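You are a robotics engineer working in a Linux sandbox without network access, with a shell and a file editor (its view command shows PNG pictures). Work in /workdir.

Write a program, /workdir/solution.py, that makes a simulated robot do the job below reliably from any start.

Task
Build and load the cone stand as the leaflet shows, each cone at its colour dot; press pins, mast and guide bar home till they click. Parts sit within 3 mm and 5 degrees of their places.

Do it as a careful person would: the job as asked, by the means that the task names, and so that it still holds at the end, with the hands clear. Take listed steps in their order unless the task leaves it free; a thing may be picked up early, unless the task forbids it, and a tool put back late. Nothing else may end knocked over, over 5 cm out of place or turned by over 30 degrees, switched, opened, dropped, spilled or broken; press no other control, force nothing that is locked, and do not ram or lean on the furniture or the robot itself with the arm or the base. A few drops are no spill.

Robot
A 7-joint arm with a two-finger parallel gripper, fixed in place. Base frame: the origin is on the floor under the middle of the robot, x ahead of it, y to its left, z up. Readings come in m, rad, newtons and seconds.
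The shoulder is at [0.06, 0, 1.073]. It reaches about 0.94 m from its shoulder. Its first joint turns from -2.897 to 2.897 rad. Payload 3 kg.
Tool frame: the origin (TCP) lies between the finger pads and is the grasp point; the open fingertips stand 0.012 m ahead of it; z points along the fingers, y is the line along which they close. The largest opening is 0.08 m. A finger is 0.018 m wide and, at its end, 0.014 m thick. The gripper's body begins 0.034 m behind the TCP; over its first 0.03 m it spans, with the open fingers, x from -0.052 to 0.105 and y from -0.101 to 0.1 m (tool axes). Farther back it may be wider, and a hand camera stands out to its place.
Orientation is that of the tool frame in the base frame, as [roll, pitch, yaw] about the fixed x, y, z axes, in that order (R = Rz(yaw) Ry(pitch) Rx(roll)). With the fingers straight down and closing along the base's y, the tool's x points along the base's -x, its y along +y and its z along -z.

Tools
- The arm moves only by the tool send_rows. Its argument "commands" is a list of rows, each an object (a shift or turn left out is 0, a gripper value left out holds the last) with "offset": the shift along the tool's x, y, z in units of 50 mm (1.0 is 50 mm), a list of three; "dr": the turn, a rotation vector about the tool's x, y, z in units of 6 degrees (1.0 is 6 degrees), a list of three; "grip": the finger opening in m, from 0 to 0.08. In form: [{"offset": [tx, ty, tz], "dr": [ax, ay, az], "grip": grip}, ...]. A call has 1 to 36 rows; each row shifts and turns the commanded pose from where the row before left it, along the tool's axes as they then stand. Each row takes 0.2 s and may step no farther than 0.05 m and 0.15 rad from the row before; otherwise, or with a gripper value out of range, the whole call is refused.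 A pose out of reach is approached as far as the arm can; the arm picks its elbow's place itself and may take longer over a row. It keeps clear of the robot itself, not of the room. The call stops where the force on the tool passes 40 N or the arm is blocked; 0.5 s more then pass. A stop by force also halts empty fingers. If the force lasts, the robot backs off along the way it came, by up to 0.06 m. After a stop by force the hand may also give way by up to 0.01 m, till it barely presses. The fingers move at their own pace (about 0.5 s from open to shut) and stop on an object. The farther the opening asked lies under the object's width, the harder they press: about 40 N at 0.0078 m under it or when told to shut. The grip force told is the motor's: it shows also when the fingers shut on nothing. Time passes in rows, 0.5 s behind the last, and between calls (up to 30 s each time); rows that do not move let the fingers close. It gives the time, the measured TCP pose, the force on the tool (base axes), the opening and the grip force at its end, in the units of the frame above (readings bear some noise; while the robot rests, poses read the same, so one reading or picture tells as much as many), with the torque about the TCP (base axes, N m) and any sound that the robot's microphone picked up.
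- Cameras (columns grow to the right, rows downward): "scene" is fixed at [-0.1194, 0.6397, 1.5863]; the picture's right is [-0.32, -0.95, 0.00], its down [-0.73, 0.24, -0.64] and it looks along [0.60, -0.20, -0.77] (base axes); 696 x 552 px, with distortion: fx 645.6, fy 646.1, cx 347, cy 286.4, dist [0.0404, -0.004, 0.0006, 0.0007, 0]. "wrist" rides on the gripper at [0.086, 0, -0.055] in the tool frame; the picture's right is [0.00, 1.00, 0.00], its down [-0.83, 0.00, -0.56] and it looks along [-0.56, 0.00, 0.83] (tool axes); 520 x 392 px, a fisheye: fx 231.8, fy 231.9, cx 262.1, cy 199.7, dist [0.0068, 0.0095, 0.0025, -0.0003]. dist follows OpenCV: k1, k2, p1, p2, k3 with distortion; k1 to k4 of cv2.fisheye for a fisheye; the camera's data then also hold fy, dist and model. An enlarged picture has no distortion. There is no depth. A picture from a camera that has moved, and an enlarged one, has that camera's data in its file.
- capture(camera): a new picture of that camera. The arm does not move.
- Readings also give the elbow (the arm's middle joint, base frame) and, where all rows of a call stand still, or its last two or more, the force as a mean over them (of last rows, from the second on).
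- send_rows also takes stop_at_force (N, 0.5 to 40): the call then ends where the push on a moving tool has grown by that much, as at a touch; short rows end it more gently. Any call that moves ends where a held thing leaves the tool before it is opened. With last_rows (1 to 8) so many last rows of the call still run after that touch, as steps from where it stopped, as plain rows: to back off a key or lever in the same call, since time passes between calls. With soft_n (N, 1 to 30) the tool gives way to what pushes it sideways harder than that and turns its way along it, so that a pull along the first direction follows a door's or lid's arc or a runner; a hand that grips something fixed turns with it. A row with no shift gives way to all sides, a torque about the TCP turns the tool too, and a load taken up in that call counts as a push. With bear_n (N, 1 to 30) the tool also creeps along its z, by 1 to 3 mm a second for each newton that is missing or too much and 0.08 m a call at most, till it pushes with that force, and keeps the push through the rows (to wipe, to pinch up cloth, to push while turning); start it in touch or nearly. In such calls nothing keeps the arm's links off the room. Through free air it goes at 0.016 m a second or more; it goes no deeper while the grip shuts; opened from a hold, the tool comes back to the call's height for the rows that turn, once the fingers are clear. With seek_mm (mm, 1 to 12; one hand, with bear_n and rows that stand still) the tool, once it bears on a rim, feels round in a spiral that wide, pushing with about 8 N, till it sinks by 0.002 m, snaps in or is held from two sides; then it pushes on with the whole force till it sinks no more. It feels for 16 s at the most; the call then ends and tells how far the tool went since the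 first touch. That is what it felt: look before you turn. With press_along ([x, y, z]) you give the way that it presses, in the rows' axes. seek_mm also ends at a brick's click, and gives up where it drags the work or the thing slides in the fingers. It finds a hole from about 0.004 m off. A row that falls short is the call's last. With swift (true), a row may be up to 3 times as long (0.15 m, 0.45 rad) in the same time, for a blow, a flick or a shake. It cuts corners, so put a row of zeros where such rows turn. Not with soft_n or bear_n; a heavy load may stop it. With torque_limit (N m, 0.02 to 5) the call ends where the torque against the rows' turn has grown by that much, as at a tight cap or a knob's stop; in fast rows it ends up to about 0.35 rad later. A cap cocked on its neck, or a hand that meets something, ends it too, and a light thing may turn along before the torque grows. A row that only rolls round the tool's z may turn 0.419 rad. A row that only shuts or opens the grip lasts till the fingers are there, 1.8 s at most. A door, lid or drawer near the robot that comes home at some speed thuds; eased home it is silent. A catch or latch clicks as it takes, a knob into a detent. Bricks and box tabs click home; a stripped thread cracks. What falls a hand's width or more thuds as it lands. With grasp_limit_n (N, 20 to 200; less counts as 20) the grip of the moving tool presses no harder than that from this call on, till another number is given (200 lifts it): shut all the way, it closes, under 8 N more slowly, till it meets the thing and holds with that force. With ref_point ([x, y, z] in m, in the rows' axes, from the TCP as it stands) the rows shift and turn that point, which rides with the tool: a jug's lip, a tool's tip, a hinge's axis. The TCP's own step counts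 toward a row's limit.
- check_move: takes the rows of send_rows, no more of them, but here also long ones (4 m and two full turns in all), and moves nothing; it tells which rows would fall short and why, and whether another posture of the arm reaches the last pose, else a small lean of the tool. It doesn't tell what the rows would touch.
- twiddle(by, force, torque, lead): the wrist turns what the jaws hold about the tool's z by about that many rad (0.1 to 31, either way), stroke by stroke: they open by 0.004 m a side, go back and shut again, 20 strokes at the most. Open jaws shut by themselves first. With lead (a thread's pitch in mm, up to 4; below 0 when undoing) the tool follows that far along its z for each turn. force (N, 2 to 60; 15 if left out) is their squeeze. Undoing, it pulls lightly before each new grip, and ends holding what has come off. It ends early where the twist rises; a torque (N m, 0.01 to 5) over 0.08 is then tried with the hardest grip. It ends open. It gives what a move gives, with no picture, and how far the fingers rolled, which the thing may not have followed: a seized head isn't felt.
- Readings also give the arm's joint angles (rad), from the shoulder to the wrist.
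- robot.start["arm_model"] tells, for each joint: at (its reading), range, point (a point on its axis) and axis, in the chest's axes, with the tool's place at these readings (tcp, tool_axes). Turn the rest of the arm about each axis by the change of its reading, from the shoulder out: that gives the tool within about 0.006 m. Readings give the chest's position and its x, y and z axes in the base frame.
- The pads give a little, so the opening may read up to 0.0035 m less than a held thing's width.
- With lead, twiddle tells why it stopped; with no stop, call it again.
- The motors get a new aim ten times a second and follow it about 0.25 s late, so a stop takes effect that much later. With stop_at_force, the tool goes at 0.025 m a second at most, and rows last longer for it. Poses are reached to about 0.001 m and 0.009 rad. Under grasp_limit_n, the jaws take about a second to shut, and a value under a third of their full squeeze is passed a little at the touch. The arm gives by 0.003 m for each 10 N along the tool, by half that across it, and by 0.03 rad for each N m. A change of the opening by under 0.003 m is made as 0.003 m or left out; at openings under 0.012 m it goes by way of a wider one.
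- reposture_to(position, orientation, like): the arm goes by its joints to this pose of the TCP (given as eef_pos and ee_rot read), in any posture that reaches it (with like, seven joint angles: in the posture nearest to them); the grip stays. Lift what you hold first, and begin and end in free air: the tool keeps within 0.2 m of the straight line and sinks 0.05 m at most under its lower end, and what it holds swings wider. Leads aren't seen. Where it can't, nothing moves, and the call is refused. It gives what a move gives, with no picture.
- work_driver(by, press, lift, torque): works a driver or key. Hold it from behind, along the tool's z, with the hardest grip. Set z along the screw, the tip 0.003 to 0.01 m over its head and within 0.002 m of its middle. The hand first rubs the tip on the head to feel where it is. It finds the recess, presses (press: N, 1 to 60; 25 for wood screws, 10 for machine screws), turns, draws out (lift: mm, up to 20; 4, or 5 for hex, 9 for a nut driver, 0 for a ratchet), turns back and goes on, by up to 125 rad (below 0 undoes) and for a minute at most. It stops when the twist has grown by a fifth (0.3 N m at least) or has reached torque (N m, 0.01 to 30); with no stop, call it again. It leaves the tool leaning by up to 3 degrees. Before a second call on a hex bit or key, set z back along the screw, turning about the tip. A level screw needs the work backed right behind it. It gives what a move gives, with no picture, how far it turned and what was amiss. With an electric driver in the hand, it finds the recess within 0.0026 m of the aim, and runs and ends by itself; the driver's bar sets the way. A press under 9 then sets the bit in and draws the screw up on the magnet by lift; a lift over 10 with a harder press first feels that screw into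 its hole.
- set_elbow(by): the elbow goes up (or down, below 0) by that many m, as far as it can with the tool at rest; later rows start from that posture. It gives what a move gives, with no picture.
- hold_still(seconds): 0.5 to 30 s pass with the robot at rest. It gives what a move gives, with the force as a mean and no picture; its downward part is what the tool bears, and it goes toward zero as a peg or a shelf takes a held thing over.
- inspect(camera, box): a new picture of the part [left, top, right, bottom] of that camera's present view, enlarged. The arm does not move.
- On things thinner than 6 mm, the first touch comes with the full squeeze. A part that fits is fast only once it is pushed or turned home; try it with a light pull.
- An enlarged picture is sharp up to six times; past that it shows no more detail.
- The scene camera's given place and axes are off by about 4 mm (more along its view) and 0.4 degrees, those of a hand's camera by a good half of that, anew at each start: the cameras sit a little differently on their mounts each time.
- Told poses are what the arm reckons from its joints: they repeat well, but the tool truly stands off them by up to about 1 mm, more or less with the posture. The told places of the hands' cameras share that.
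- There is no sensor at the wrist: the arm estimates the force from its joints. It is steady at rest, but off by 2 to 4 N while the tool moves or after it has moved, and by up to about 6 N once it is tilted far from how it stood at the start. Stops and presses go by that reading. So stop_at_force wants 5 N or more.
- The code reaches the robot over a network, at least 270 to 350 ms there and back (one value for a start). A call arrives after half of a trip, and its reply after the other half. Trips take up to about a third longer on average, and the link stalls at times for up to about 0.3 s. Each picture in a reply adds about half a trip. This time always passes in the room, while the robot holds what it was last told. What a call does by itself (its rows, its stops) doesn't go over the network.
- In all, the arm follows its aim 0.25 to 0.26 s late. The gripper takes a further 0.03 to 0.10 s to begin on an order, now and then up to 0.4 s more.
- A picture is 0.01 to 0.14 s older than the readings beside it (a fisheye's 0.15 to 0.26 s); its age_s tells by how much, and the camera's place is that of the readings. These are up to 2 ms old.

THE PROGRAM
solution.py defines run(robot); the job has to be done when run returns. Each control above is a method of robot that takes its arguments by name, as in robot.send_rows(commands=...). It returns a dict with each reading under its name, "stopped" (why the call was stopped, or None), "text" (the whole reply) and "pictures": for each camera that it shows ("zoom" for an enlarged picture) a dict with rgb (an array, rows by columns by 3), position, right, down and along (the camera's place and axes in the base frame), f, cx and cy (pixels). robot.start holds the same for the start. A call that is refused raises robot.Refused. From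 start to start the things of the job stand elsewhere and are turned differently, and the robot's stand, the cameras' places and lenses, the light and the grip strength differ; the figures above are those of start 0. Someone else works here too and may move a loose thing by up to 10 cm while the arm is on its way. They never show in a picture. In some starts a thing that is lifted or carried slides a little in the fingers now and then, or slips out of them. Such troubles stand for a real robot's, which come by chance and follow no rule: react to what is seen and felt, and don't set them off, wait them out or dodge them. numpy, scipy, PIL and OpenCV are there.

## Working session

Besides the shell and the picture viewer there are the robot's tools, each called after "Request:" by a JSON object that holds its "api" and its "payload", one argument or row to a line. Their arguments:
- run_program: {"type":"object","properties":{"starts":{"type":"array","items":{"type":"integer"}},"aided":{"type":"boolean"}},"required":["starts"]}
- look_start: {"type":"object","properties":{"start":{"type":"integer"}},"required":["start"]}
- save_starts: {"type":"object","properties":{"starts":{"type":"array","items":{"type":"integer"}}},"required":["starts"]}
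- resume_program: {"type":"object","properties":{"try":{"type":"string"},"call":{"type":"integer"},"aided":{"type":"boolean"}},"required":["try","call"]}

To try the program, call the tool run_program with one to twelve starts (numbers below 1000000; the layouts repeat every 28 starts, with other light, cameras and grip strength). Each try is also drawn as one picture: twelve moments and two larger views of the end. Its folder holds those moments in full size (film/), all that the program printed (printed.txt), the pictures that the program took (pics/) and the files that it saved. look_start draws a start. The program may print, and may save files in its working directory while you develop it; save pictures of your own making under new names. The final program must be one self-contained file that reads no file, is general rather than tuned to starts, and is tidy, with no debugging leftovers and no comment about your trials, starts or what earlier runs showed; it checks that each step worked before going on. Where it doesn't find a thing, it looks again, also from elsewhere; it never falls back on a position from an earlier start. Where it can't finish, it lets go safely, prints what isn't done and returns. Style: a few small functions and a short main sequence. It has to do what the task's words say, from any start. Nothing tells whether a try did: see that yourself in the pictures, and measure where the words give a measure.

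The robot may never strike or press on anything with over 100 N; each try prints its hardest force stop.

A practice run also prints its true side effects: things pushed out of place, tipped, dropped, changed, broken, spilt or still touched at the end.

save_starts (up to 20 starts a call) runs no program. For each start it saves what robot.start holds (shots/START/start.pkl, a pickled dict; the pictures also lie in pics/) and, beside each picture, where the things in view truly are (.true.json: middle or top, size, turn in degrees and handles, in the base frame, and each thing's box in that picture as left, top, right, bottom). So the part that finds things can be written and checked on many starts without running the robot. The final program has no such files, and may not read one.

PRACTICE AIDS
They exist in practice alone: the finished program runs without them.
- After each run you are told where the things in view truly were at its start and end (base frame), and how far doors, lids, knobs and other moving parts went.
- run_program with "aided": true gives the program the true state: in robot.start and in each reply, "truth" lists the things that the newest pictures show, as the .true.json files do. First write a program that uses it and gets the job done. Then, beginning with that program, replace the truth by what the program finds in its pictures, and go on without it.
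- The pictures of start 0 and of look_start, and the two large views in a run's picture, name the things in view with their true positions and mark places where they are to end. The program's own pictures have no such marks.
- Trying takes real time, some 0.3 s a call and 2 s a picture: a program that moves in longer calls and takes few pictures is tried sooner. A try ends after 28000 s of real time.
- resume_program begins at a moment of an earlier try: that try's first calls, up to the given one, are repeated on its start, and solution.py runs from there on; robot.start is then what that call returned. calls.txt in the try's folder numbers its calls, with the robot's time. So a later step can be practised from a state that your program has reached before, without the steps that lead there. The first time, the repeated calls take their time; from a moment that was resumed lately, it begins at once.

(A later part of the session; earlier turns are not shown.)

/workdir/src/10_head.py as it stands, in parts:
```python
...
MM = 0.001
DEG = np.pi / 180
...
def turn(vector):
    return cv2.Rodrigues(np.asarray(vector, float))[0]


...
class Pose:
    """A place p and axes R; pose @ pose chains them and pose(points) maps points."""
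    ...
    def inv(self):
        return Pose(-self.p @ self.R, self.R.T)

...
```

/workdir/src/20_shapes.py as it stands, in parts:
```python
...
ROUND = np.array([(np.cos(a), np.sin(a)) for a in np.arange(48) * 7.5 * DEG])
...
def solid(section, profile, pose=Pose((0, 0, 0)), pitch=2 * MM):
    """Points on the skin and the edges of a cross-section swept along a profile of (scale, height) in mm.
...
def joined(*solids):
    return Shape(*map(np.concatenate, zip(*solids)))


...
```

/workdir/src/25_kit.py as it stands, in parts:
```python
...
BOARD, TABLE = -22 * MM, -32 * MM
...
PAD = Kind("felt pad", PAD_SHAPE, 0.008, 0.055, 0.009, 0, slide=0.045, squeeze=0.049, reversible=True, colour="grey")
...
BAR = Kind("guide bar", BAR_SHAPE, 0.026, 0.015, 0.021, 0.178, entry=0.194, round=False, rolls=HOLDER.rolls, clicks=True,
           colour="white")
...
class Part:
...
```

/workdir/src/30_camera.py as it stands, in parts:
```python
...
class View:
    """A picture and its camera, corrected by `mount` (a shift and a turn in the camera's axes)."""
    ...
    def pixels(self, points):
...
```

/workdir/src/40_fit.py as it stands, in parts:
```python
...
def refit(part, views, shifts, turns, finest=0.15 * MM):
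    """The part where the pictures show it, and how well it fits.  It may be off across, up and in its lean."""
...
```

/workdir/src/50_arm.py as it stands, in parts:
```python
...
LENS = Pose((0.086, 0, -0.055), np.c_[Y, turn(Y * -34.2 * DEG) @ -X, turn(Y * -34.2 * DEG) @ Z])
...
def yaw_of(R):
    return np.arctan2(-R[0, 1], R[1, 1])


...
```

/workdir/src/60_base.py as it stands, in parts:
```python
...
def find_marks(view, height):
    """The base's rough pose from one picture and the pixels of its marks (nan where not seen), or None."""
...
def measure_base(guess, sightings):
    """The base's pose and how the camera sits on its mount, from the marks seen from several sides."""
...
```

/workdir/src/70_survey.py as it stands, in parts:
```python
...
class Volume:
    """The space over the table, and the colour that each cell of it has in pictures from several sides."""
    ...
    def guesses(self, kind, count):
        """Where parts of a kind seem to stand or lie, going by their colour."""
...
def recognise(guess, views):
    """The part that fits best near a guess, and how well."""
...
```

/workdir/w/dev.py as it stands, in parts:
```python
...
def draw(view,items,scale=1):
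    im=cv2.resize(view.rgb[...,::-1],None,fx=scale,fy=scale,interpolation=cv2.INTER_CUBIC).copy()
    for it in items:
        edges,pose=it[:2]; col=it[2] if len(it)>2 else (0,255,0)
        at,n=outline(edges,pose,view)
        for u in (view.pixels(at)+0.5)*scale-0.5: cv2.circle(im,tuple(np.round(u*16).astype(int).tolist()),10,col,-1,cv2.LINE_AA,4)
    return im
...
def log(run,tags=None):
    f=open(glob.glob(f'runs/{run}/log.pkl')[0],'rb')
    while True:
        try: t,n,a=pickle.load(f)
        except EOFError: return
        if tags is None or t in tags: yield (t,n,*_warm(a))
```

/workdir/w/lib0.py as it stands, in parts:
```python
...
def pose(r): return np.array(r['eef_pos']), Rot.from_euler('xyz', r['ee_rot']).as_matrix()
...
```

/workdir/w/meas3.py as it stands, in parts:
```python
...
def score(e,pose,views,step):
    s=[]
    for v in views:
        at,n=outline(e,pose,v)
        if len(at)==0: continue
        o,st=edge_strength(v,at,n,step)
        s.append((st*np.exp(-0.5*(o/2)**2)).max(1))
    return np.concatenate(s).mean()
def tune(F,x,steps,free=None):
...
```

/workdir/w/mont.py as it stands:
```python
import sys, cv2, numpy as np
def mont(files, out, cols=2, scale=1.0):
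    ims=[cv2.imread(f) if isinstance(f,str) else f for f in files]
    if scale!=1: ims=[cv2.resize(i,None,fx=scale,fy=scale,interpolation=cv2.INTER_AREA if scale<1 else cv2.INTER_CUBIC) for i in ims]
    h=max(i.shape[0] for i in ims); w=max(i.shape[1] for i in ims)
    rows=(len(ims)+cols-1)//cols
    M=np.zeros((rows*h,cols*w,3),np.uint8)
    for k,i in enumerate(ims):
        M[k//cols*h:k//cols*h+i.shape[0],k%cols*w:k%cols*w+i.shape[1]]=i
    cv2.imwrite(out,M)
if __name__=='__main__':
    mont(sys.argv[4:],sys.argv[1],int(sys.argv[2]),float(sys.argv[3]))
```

View /workdir/w/a.png

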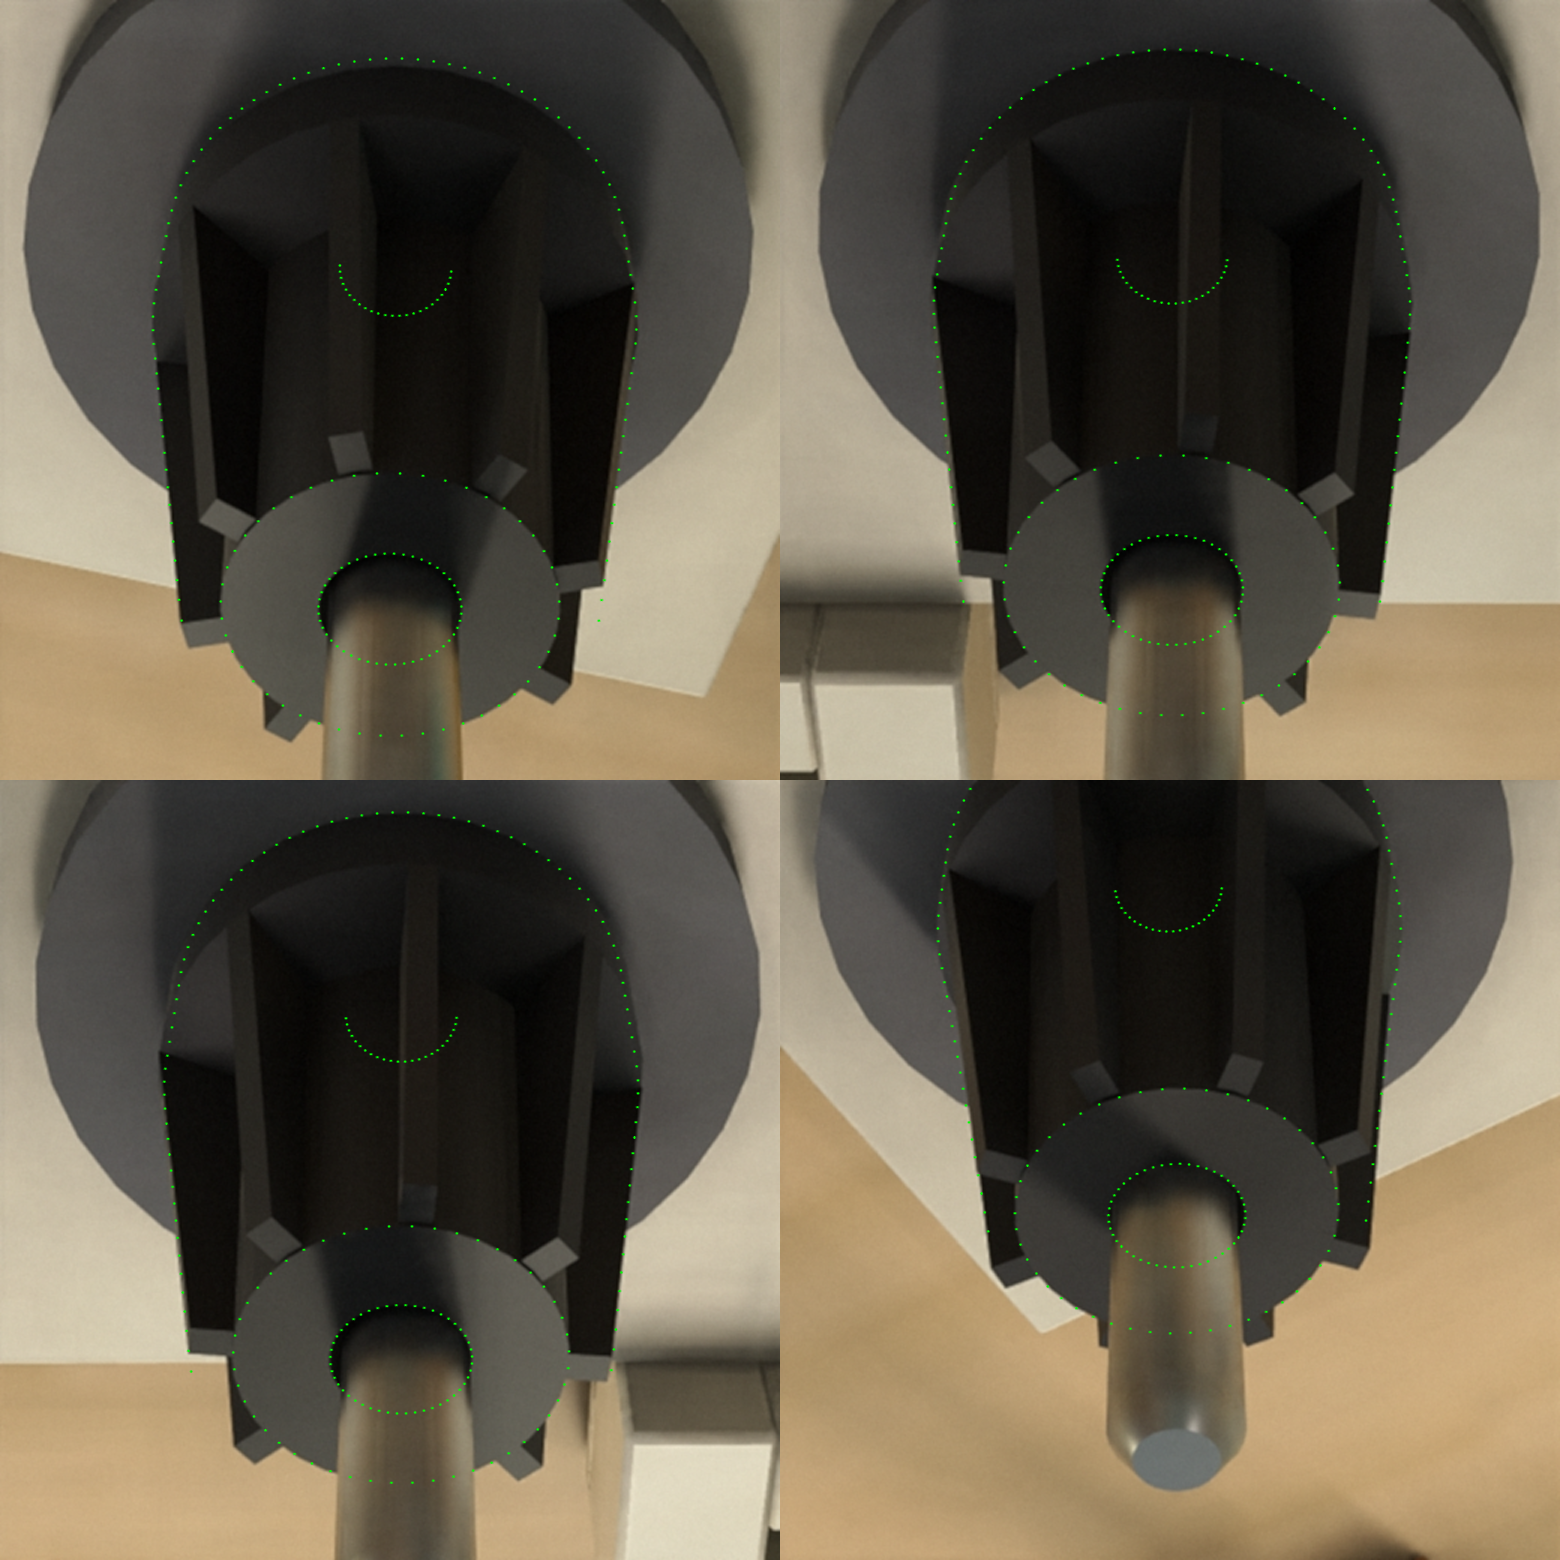

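```bash
cd /workdir && cat > w/m6.py <<'E'
exec(open('w/dev.py').read())
L=list(log('012_start56',['truth']))
print(len(L)); 
for i in (0,-8):
  T=eval(L[i][2]); T=T['things'] if isinstance(T,dict) else T
  print(L[i][1])
  for t in T: print('  ',{k:v for k,v in t.items() if k!='box'})
E
python w/m6.py | cut -c1-220; cat runs/012_start56/printed.txt | tail -n 30 | cut -c1-200
```

```text
213
1
   {'name': 'felt pad', 'centre': [0.739, 0.414, 0.76], 'size': [0.053, 0.056, 0.008], 'yaw': -45.0, 'tilt': 0, 'foot_top_z': [0.756, 0.764]}
   {'name': 'cone holder', 'centre': [0.623, 0.316, 0.769], 'size': [0.034, 0.034, 0.04], 'yaw': -141.0, 'tilt': 0, 'foot_top_z': [0.749, 0.789]}
   {'name': 'overlock cone', 'centre': [0.234, 0.712, 0.804], 'size': [0.056, 0.053, 0.11], 'yaw': -45.0, 'tilt': 0, 'foot_top_z': [0.749, 0.859]}
   {'name': 'felt pad', 'centre': [0.804, 0.349, 0.76], 'size': [0.053, 0.056, 0.008], 'yaw': -45.0, 'tilt': 0, 'foot_top_z': [0.756, 0.764]}
   {'name': 'cone holder', 'centre': [0.537, 0.318, 0.769], 'size': [0.034, 0.034, 0.04], 'yaw': 0.0, 'tilt': 0, 'foot_top_z': [0.749, 0.789]}
   {'name': 'overlock cone', 'centre': [0.366, 0.667, 0.804], 'size': [0.056, 0.053, 0.11], 'yaw': -132.0, 'tilt': 0, 'foot_top_z': [0.749, 0.859]}
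   {'name': 'felt pad', 'centre': [0.675, 0.35, 0.76], 'size': [0.053, 0.056, 0.008], 'yaw': -45.0, 'tilt': 0, 'foot_top_z': [0.756, 0.764]}
   {'name': 'cone holder', 'centre': [0.634, 0.25, 0.769], 'size': [0.034, 0.034, 0.04], 'yaw': -162.0, 'tilt': 0, 'foot_top_z': [0.749, 0.789]}
   {'name': 'overlock cone', 'centre': [0.236, 0.584, 0.804], 'size': [0.056, 0.053, 0.11], 'yaw': 112.0, 'tilt': 0, 'foot_top_z': [0.749, 0.859]}
   {'name': 'felt pad', 'centre': [0.74, 0.285, 0.76], 'size': [0.053, 0.056, 0.008], 'yaw': -45.0, 'tilt': 0, 'foot_top_z': [0.756, 0.764]}
   {'name': 'cone holder', 'centre': [0.46, 0.341, 0.769], 'size': [0.034, 0.034, 0.04], 'yaw': -146.0, 'tilt': 0, 'foot_top_z': [0.749, 0.789]}
   {'name': 'overlock cone', 'centre': [0.301, 0.774, 0.804], 'size': [0.056, 0.053, 0.11], 'yaw': -45.0, 'tilt': 0, 'foot_top_z': [0.749, 0.859]}
   {'name': 'spool pin', 'centre': [0.315, 0.513, 0.791], 'size': [0.008, 0.008, 0.085], 'yaw': -45.0, 'tilt': 0, 'foot_top_z': [0.749, 0.834]}
   {'name': 'spool pin', 'centre': [0.35, 0.477, 0.791], 'size': [0.008, 0.008, 0.085], 'yaw': -45.0, 'tilt': 0, 'foot_top_z': [0.749, 0.834]}
   {'name': 'spool pin', 'centre': [0.385, 0.442, 0.791], 'size': [0.008, 0.008, 0.085], 'yaw': -45.0, 'tilt': 0, 'foot_top_z': [0.749, 0.834]}
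   {'name': 'spool pin', 'centre': [0.421, 0.407, 0.791], 'size': [0.008, 0.008, 0.085], 'yaw': -45.0, 'tilt': 0, 'foot_top_z': [0.749, 0.834]}
206
   {'name': 'felt pad', 'centre': [0.51, 0.461, 0.775], 'size': [0.053, 0.056, 0.008], 'yaw': 1.0, 'tilt': 0, 'foot_top_z': [0.771, 0.779]}
   {'name': 'cone holder', 'centre': [0.564, 0.405, 0.799], 'size': [0.034, 0.034, 0.04], 'yaw': -118.0, 'tilt': 0, 'foot_top_z': [0.779, 0.819]}
   {'name': 'overlock cone', 'centre': [0.234, 0.712, 0.804], 'size': [0.056, 0.053, 0.11], 'yaw': -45.0, 'tilt': 0, 'foot_top_z': [0.749, 0.859]}
   {'name': 'felt pad', 'centre': [0.564, 0.405, 0.775], 'size': [0.053, 0.056, 0.008], 'yaw': 30.0, 'tilt': 0, 'foot_top_z': [0.771, 0.779]}
   {'name': 'cone holder', 'centre': [0.455, 0.516, 0.799], 'size': [0.034, 0.034, 0.04], 'yaw': 15.0, 'tilt': 0, 'foot_top_z': [0.779, 0.819]}
   {'name': 'overlock cone', 'centre': [0.366, 0.667, 0.804], 'size': [0.056, 0.053, 0.11], 'yaw': -132.0, 'tilt': 0, 'foot_top_z': [0.749, 0.859]}
   {'name': 'felt pad', 'centre': [0.399, 0.571, 0.775], 'size': [0.053, 0.056, 0.008], 'yaw': 0.0, 'tilt': 0, 'foot_top_z': [0.771, 0.779]}
   {'name': 'cone holder', 'centre': [0.51, 0.461, 0.799], 'size': [0.034, 0.034, 0.04], 'yaw': -163.0, 'tilt': 0, 'foot_top_z': [0.779, 0.819]}
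   {'name': 'overlock cone', 'centre': [0.236, 0.584, 0.804], 'size': [0.056, 0.053, 0.11], 'yaw': 112.0, 'tilt': 0, 'foot_top_z': [0.749, 0.859]}
   {'name': 'felt pad', 'centre': [0.454, 0.516, 0.775], 'size': [0.053, 0.056, 0.008], 'yaw': 0.0, 'tilt': 0, 'foot_top_z': [0.771, 0.779]}
   {'name': 'cone holder', 'centre': [0.399, 0.572, 0.799], 'size': [0.034, 0.034, 0.04], 'yaw': -132.0, 'tilt': 0, 'foot_top_z': [0.779, 0.819]}
   {'name': 'overlock cone', 'centre': [0.301, 0.774, 0.804], 'size': [0.056, 0.053, 0.11], 'yaw': -45.0, 'tilt': 0, 'foot_top_z': [0.749, 0.859]}
   {'name': 'spool pin', 'centre': [0.399, 0.572, 0.798], 'size': [0.008, 0.008, 0.085], 'yaw': -60.0, 'tilt': 1, 'foot_top_z': [0.755, 0.84]}
   {'name': 'spool pin', 'centre': [0.454, 0.516, 0.798], 'size': [0.008, 0.008, 0.085], 'yaw': -60.0, 'tilt': 1, 'foot_top_z': [0.755, 0.84]}
   {'name': 'spool pin', 'centre': [0.51, 0.461, 0.798], 'size': [0.008, 0.008, 0.085], 'yaw': -75.0, 'tilt': 1, 'foot_top_z': [0.755, 0.84]}
   {'name': 'spool pin', 'centre': [0.564, 0.405, 0.798], 'size': [0.008, 0.008, 0.085], 'yaw': -45.0, 'tilt': 1, 'foot_top_z': [0.756, 0.841]}
solution.py:59: RuntimeWarning: invalid value encountered in matmul
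  return np.asarray(points) @ self.R.T + self.p
solution.py:59: RuntimeWarning: overflow encountered in matmul
  return np.asarray(points) @ self.R.T + self.p
solution.py:56: RuntimeWarning: overflow encountered in matmul
  return Pose(self(other.p), self.R @ other.R)
solution.py:59: RuntimeWarning: invalid value encountered in add
  return np.asarray(points) @ self.R.T + self.p
solution.py:56: RuntimeWarning: invalid value encountered in matmul
  return Pose(self(other.p), self.R @ other.R)
solution.py:727: RuntimeWarning: invalid value encountered in cast
  return tuple(np.clip((points[:, :2] - self.CORNER) / self.CELL, 0, self.SIZE - 1).astype(int).T)
^^^^^^^^^^^^^^^^^^^^^^^^^^^^^^^^^^^^
  File "solution.py", line 1030, in persist
    return action(bench, *arguments)
  File "solution.py", line 1023, in set_aside
    lower(bench, pick(bench, part, grasp), spot, 0)
    ~~~~~^^^^^^^^^^^^^^^^^^^^^^^^^^^^^^^^^^^^^^^^^^
  File "solution.py", line 965, in lower
    release = plan_release(arm.joints, bench.relief(), load, target.pose)
  File "solution.py", line 768, in plan_release
    return best_pose(joints, relief, poses, hand(kind.opening), kind.slide)
  File "solution.py", line 751, in best_pose
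    rise = max(relief.lift(points, 4 * MM) + 2 * MM, 0)
               ~~~~~~~~~~~^^^^^^^^^^^^^^^^
  File "solution.py", line 735, in lift
    return (self.widened[margin][self.index(points)] - points[:, 2]).max()
            ~~~~~~~~~~~~~~~~~~~~^^^^^^^^^^^^^^^^^^^^
IndexError: index -9223372036854775808 is out of bounds for axis 0 with size 700
```

```bash
cd /workdir && cat > w/m7.py <<'E'
__name__='x'; exec(open('w/meas3.py').read())
for n in range(14):
    s=pickle.load(open(f'shots/{n}/start.pkl','rb')); v=View(s['pictures']['wrist'])
    t=Pose(s['eef_pos'],Rotation.from_euler('xyz',s['ee_rot']).as_matrix()); d=LENS.inv@t.inv@v.told
    print(n,d.p*1e3,Rotation.from_matrix(d.R).as_rotvec()/DEG,v.f[0],s['eef_pos'],s['chest position'])
print(np.array(s['arm_model']['range']))
E=[e for r in ('012_start56','012_start31') for e in log(r,['hand']) if e[3].kind is PAD and e[1] not in (102,104,106,133,137)]
ims=[]
for t,n,vs,a,b in E:
    tool=vs[0].told@LENS.inv
    sh=lambda x:joined(solid(ROUND*(x[0],x[1]),[(0,0),(1,0),(1,8),(0,8)]),solid(ROUND*(x[2],x[3]),[(2,8),(1,8),(1,0),(2,0)]))
    c=tool.inv(a.pose.p)
    P=lambda x:Pose(tool([x[4]*MM,x[5]*MM,c[2]+2.2*MM]),turn(Z*yaw_of(tool.R)))
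    x,s=tune(lambda x,s:score(sh(x),P(x),vs,s),[28,25,5.5,5,0,0],(.4,.2,.1,.05)); print('pad',n,c*1e3,x,s)
    ims.append(draw(vs[0],[(sh(x),P(x))]))
mont(ims[:6],'w/a.png',3,1)
E
python w/m7.py
```

```text
0 [0.5822 0.8001 0.4233] [ 0.0745 -0.0247 -0.0577] 231.8 [0.4839, 0.0377, 1.0297] [-0.0, -0.0001, 1.0729]
1 [ 1.1991 -0.0163 -0.5641] [-0.0874 -0.0355 -0.0495] 231.8 [0.1081, 0.4375, 1.074] [0.0001, 0.0002, 1.0731]
2 [ 1.3392  0.2243 -0.3287] [-0.0575 -0.0111  0.063 ] 231.8 [0.3924, 0.2857, 1.0599] [-0.0001, 0.0001, 1.0729]
3 [-1.0041  0.065  -0.1114] [-0.0115 -0.0446 -0.1211] 231.8 [0.4309, 0.0686, 1.1106] [-0.0001, 0.0001, 1.0729]
4 [-0.5327  1.6037  0.485 ] [ 0.038  -0.0624 -0.0323] 231.8 [0.4406, 0.0945, 1.0613] [-0.0, 0.0002, 1.0728]
5 [-1.2719  0.611  -0.1887] [-0.0621 -0.0685  0.0732] 231.8 [0.278, 0.4294, 1.0516] [0.0001, -0.0001, 1.073]
6 [-1.0175  1.109   0.1484] [ 0.0571 -0.0254 -0.0864] 231.8 [-0.0049, 0.3979, 1.102] [0.0001, -0.0001, 1.0729]
7 [ 1.1163  0.0295 -0.2226] [0.03   0.0898 0.025 ] 231.8 [0.28, 0.4849, 1.1192] [0.0001, -0.0, 1.073]
8 [-0.9242  0.5824  0.0348] [-0.016   0.007   0.1494] 231.8 [0.191, 0.4114, 1.0906] [-0.0001, -0.0001, 1.0727]
9 [0.6984 1.4915 0.6514] [-0.0542  0.0354 -0.0172] 231.8 [0.2071, 0.3875, 1.0182] [-0.0001, 0.0001, 1.073]
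10 [ 0.6003 -0.2381 -0.9208] [-0.0068  0.0977  0.0115] 231.8 [0.3469, 0.3386, 1.1217] [0.0001, -0.0, 1.0731]
11 [ 0.4129 -0.6582 -0.8103] [-0.0574 -0.0297  0.1181] 231.8 [0.388, 0.3914, 1.0496] [-0.0001, 0.0002, 1.073]
12 [-1.062   1.0491  0.5899] [-0.1147 -0.0307  0.0342] 231.8 [0.4198, 0.3006, 1.0803] [0.0001, -0.0001, 1.0729]
13 [ 0.6605 -0.0195 -0.8593] [ 0.0093 -0.0227 -0.0196] 231.8 [0.526, -0.0779, 1.0402] [0.0001, 0.0001, 1.073]
[[-2.8623  2.8623]
 [-1.7279  1.7279]
 [-2.8623  2.8623]
 [ 0.1047  3.0369]
 [-2.8623  2.8623]
 [-0.576   3.1241]
 [-3.6477  2.0769]]
pad 88 [-0.0525  0.      9.1521] [25.25 24.4   6.9   4.3   0.   -0.3 ] 0.18561991877889977
pad 100 [0.1213 0.     9.1734] [28.7  25.35  5.65  4.55 -2.75 -0.15] 0.4089387983400081
pad 112 [1.0242 0.     9.1114] [27.35 25.15  4.1   4.15 -0.4  -0.2 ] 0.3198741387957973
pad 124 [1.2976 0.     8.8353] [28.8  25.75  5.55  5.   -1.05 -0.2 ] 0.39564065086149175
pad 86 [-0.1068 -0.      8.8603] [27.4  24.7   4.55  4.1  -1.5   0.2 ] 0.38251821798322944
pad 98 [-0.326  -0.      9.7358] [25.95 24.3   8.45  4.05  0.    0.15] 0.22647430930906576
pad 129 [-0.4153  0.      9.3011] [25.2  24.25  9.15  4.15  0.1   0.05] 0.20967600298536562
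```

View /workdir/w/a.png

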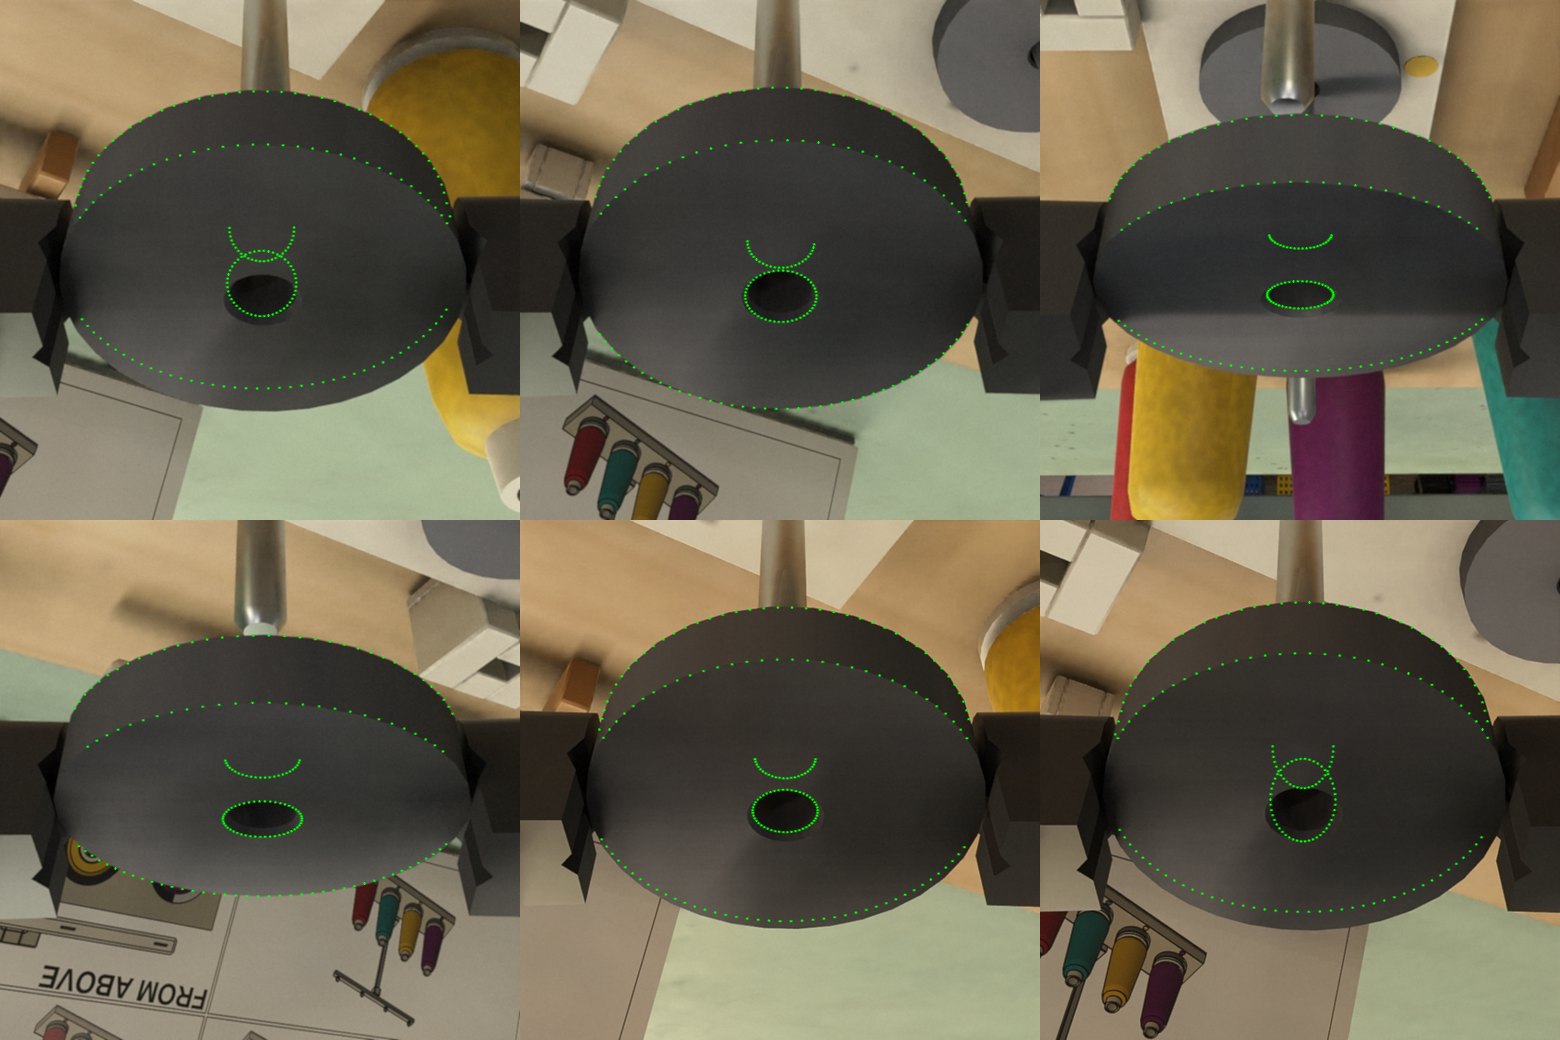

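```bash
cd /workdir && grep -n "stock\|TROUBLE\|bar" runs/012_start56/notes.txt | cut -c1-420; cat > w/m8.py <<'E'
exec(open('w/dev.py').read())
for run in sys.argv[1:]:
  for t,n,vs,base in log(run,['survey']):
    vol=Volume(base,vs); g=vol.guesses(BAR,2)
    for p in g:
        a,q=refit(p,vs,(4,4),(1,6),.4*MM); b,q2=recognise(p,vs)
        f=lambda p:(base.inv(p.pose.p)*1e3,round(yaw_of((base.inv@p.pose).R)/DEG))
        print(run,n,f(p),f(a),round(q,2),f(b),round(q2,2))
mont([draw(v,[(BAR.shape,b.pose)],1.5) for v in vs],'w/a.png',2,1)
E
python w/m8.py 012_start31 012_start56
```

```text
2:[18] stock pin(16,-102,-22|0) pin(-34,-102,-22|0) pin(-134,-102,-22|0) pin(-84,-102,-22|0) fel(328,39,-16|0) fel(236,128,-16|0) fel(236,39,-16|1) fel(328,128,-16|0) hol(90,-120,-22|1) hol(161,-81,-22|1) hol(278,-61,-23|1) hol(223,-22,-23|2) pur(-333,-17,-24|0) yel(-207,43,-24|1) tea(-241,-106,-22|0) red(-330,73,-24|0) mas(166,130,-22|0)
91:[177] TROUBLE none is in sight and within reach
92:[190] stock pur(-333,-17,-23|0) yel(-207,43,-23|1) tea(-241,-107,-22|0) red(-330,73,-24|0) mas(166,130,-22|0) gui(-30,135,-24|1)
93:[190] CHOOSE guide bar [-30.3 135.3 -24.2] cost 0.53 rise 0 -180 1
96:[195] TROUBLE there is no room to set it down
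97:[208] stock pur(-333,-17,-24|0) yel(-207,43,-24|1) tea(-241,-107,-22|0) red(-330,74,-24|0) mas(166,130,-22|0) gui(-29,135,-24|1)
98:[208] CHOOSE guide bar [-29.4 135.4 -24.2] cost 0.46 rise 0 -180 1
012_start31 18 (array([-30., 130., -22.]), 0) (array([-29.8798, 135.1737, -24.9964]), 0) 0.16 (array([-29.8798, 135.1737, -24.9964]), 0) 0.16
012_start31 122 (array([-30., 130., -22.]), 0) (array([-30.0201, 135.3396, -24.1795]), 0) 0.15 (array([-30.0201, 135.3396, -24.1795]), 0) 0.15
012_start31 150 (array([-30., 130., -22.]), 0) (array([-29.8658, 135.1719, -25.5979]), 0) 0.14 (array([-29.8658, 135.1719, -25.5979]), 0) 0.14
012_start56 18 (array([-30., 130., -22.]), 0) (array([-29.6366, 135.3978, -23.1818]), 0) 0.13 (array([-29.6366, 135.3978, -23.1818]), 0) 0.13
012_start56 190 (array([-30., 135., -22.]), 0) (array([-30.3293, 135.3069, -24.175 ]), 0) 0.13 (array([-30.3293, 135.3069, -24.175 ]), 0) 0.13
012_start56 208 (array([-30., 135., -22.]), 0) (array([-29.4352, 135.3798, -24.1588]), 0) 0.14 (array([-29.4352, 135.3798, -24.1588]), 0) 0.14
```

```bash
cd /workdir && cat > w/m9.py <<'E'
exec(open('w/dev.py').read())
L=pickle.load(open('runs/006_start0/log.pkl','rb'))
print([t for t,z,r in L])
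S=[(v,m[1]) for t,z,r in L if t=='base' for v in [View(z)] for m in [find_marks(v,0.77)] if m]
base,mount,err=measure_base(find_marks(S[0][0],.77)[0],S)
vs=[View(z,mount) for t,z,r in L if t=='bar']
p,q=refit(Part(BAR,base@Pose((-.03,.135,BOARD))),vs,(2,2),(1,1)); print(base.inv(p.pose.p),q)
mont([draw(v,[(BAR.shape,p.pose)] if i%2 else [],1) for i,v in enumerate(vs)],'w/a.png',4,.9)
E
python w/m9.py
```

```text
['base', 'socket', 'bar', 'base', 'socket', 'bar', 'base', 'socket', 'bar', 'base', 'socket', 'bar', 'base', 'socket', 'bar', 'base', 'socket', 'bar', 'base', 'socket', 'bar', 'base', 'socket', 'bar', 'mast', 'masttop', 'mastfoot', 'mast', 'masttop', 'mastfoot', 'mast', 'masttop', 'mastfoot', 'holder', 'holder', 'holder', 'pad', 'pad', 'pad', 'pin', 'pin', 'pin', 'cone', 'cone', 'cone']
[-0.0303  0.134  -0.0229] 0.2760723143640215
```

View /workdir/w/a.png

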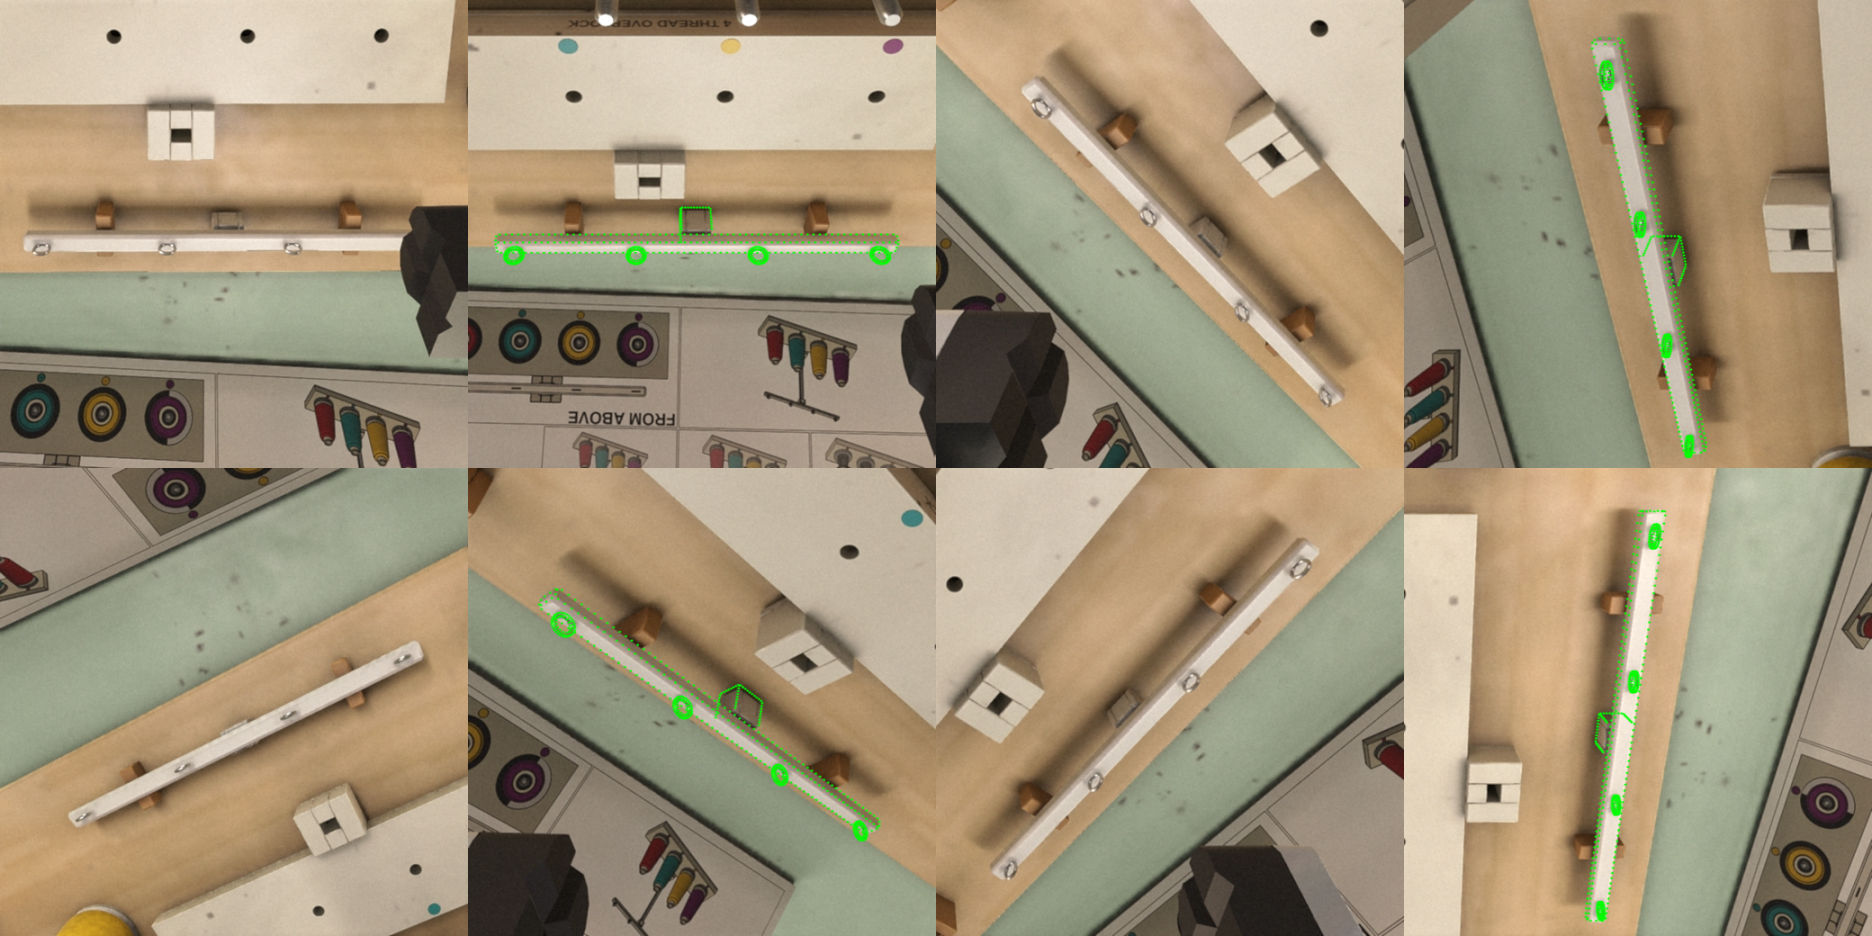

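```bash
cd /workdir && cat > w/m10.py <<'E'
exec(open('w/dev.py').read())
E=[e for e in log('012_start56',['pick']) if e[3].kind is BAR]
t,n,vs,a,b=E[0]
im=draw(vs[0],[(BAR.shape,b.pose)],3); im0=draw(vs[0],[],3)
c=(vs[0].pixels(b.middle)*3).astype(int)
print(c, vs[0].f)
mont([im0[max(c[1]-400,0):c[1]+400],im[max(c[1]-400,0):c[1]+400]],'w/a.png',1,1)
E
python w/m10.py
```

```text
[ 801 1044] [283.8 283.8]
```

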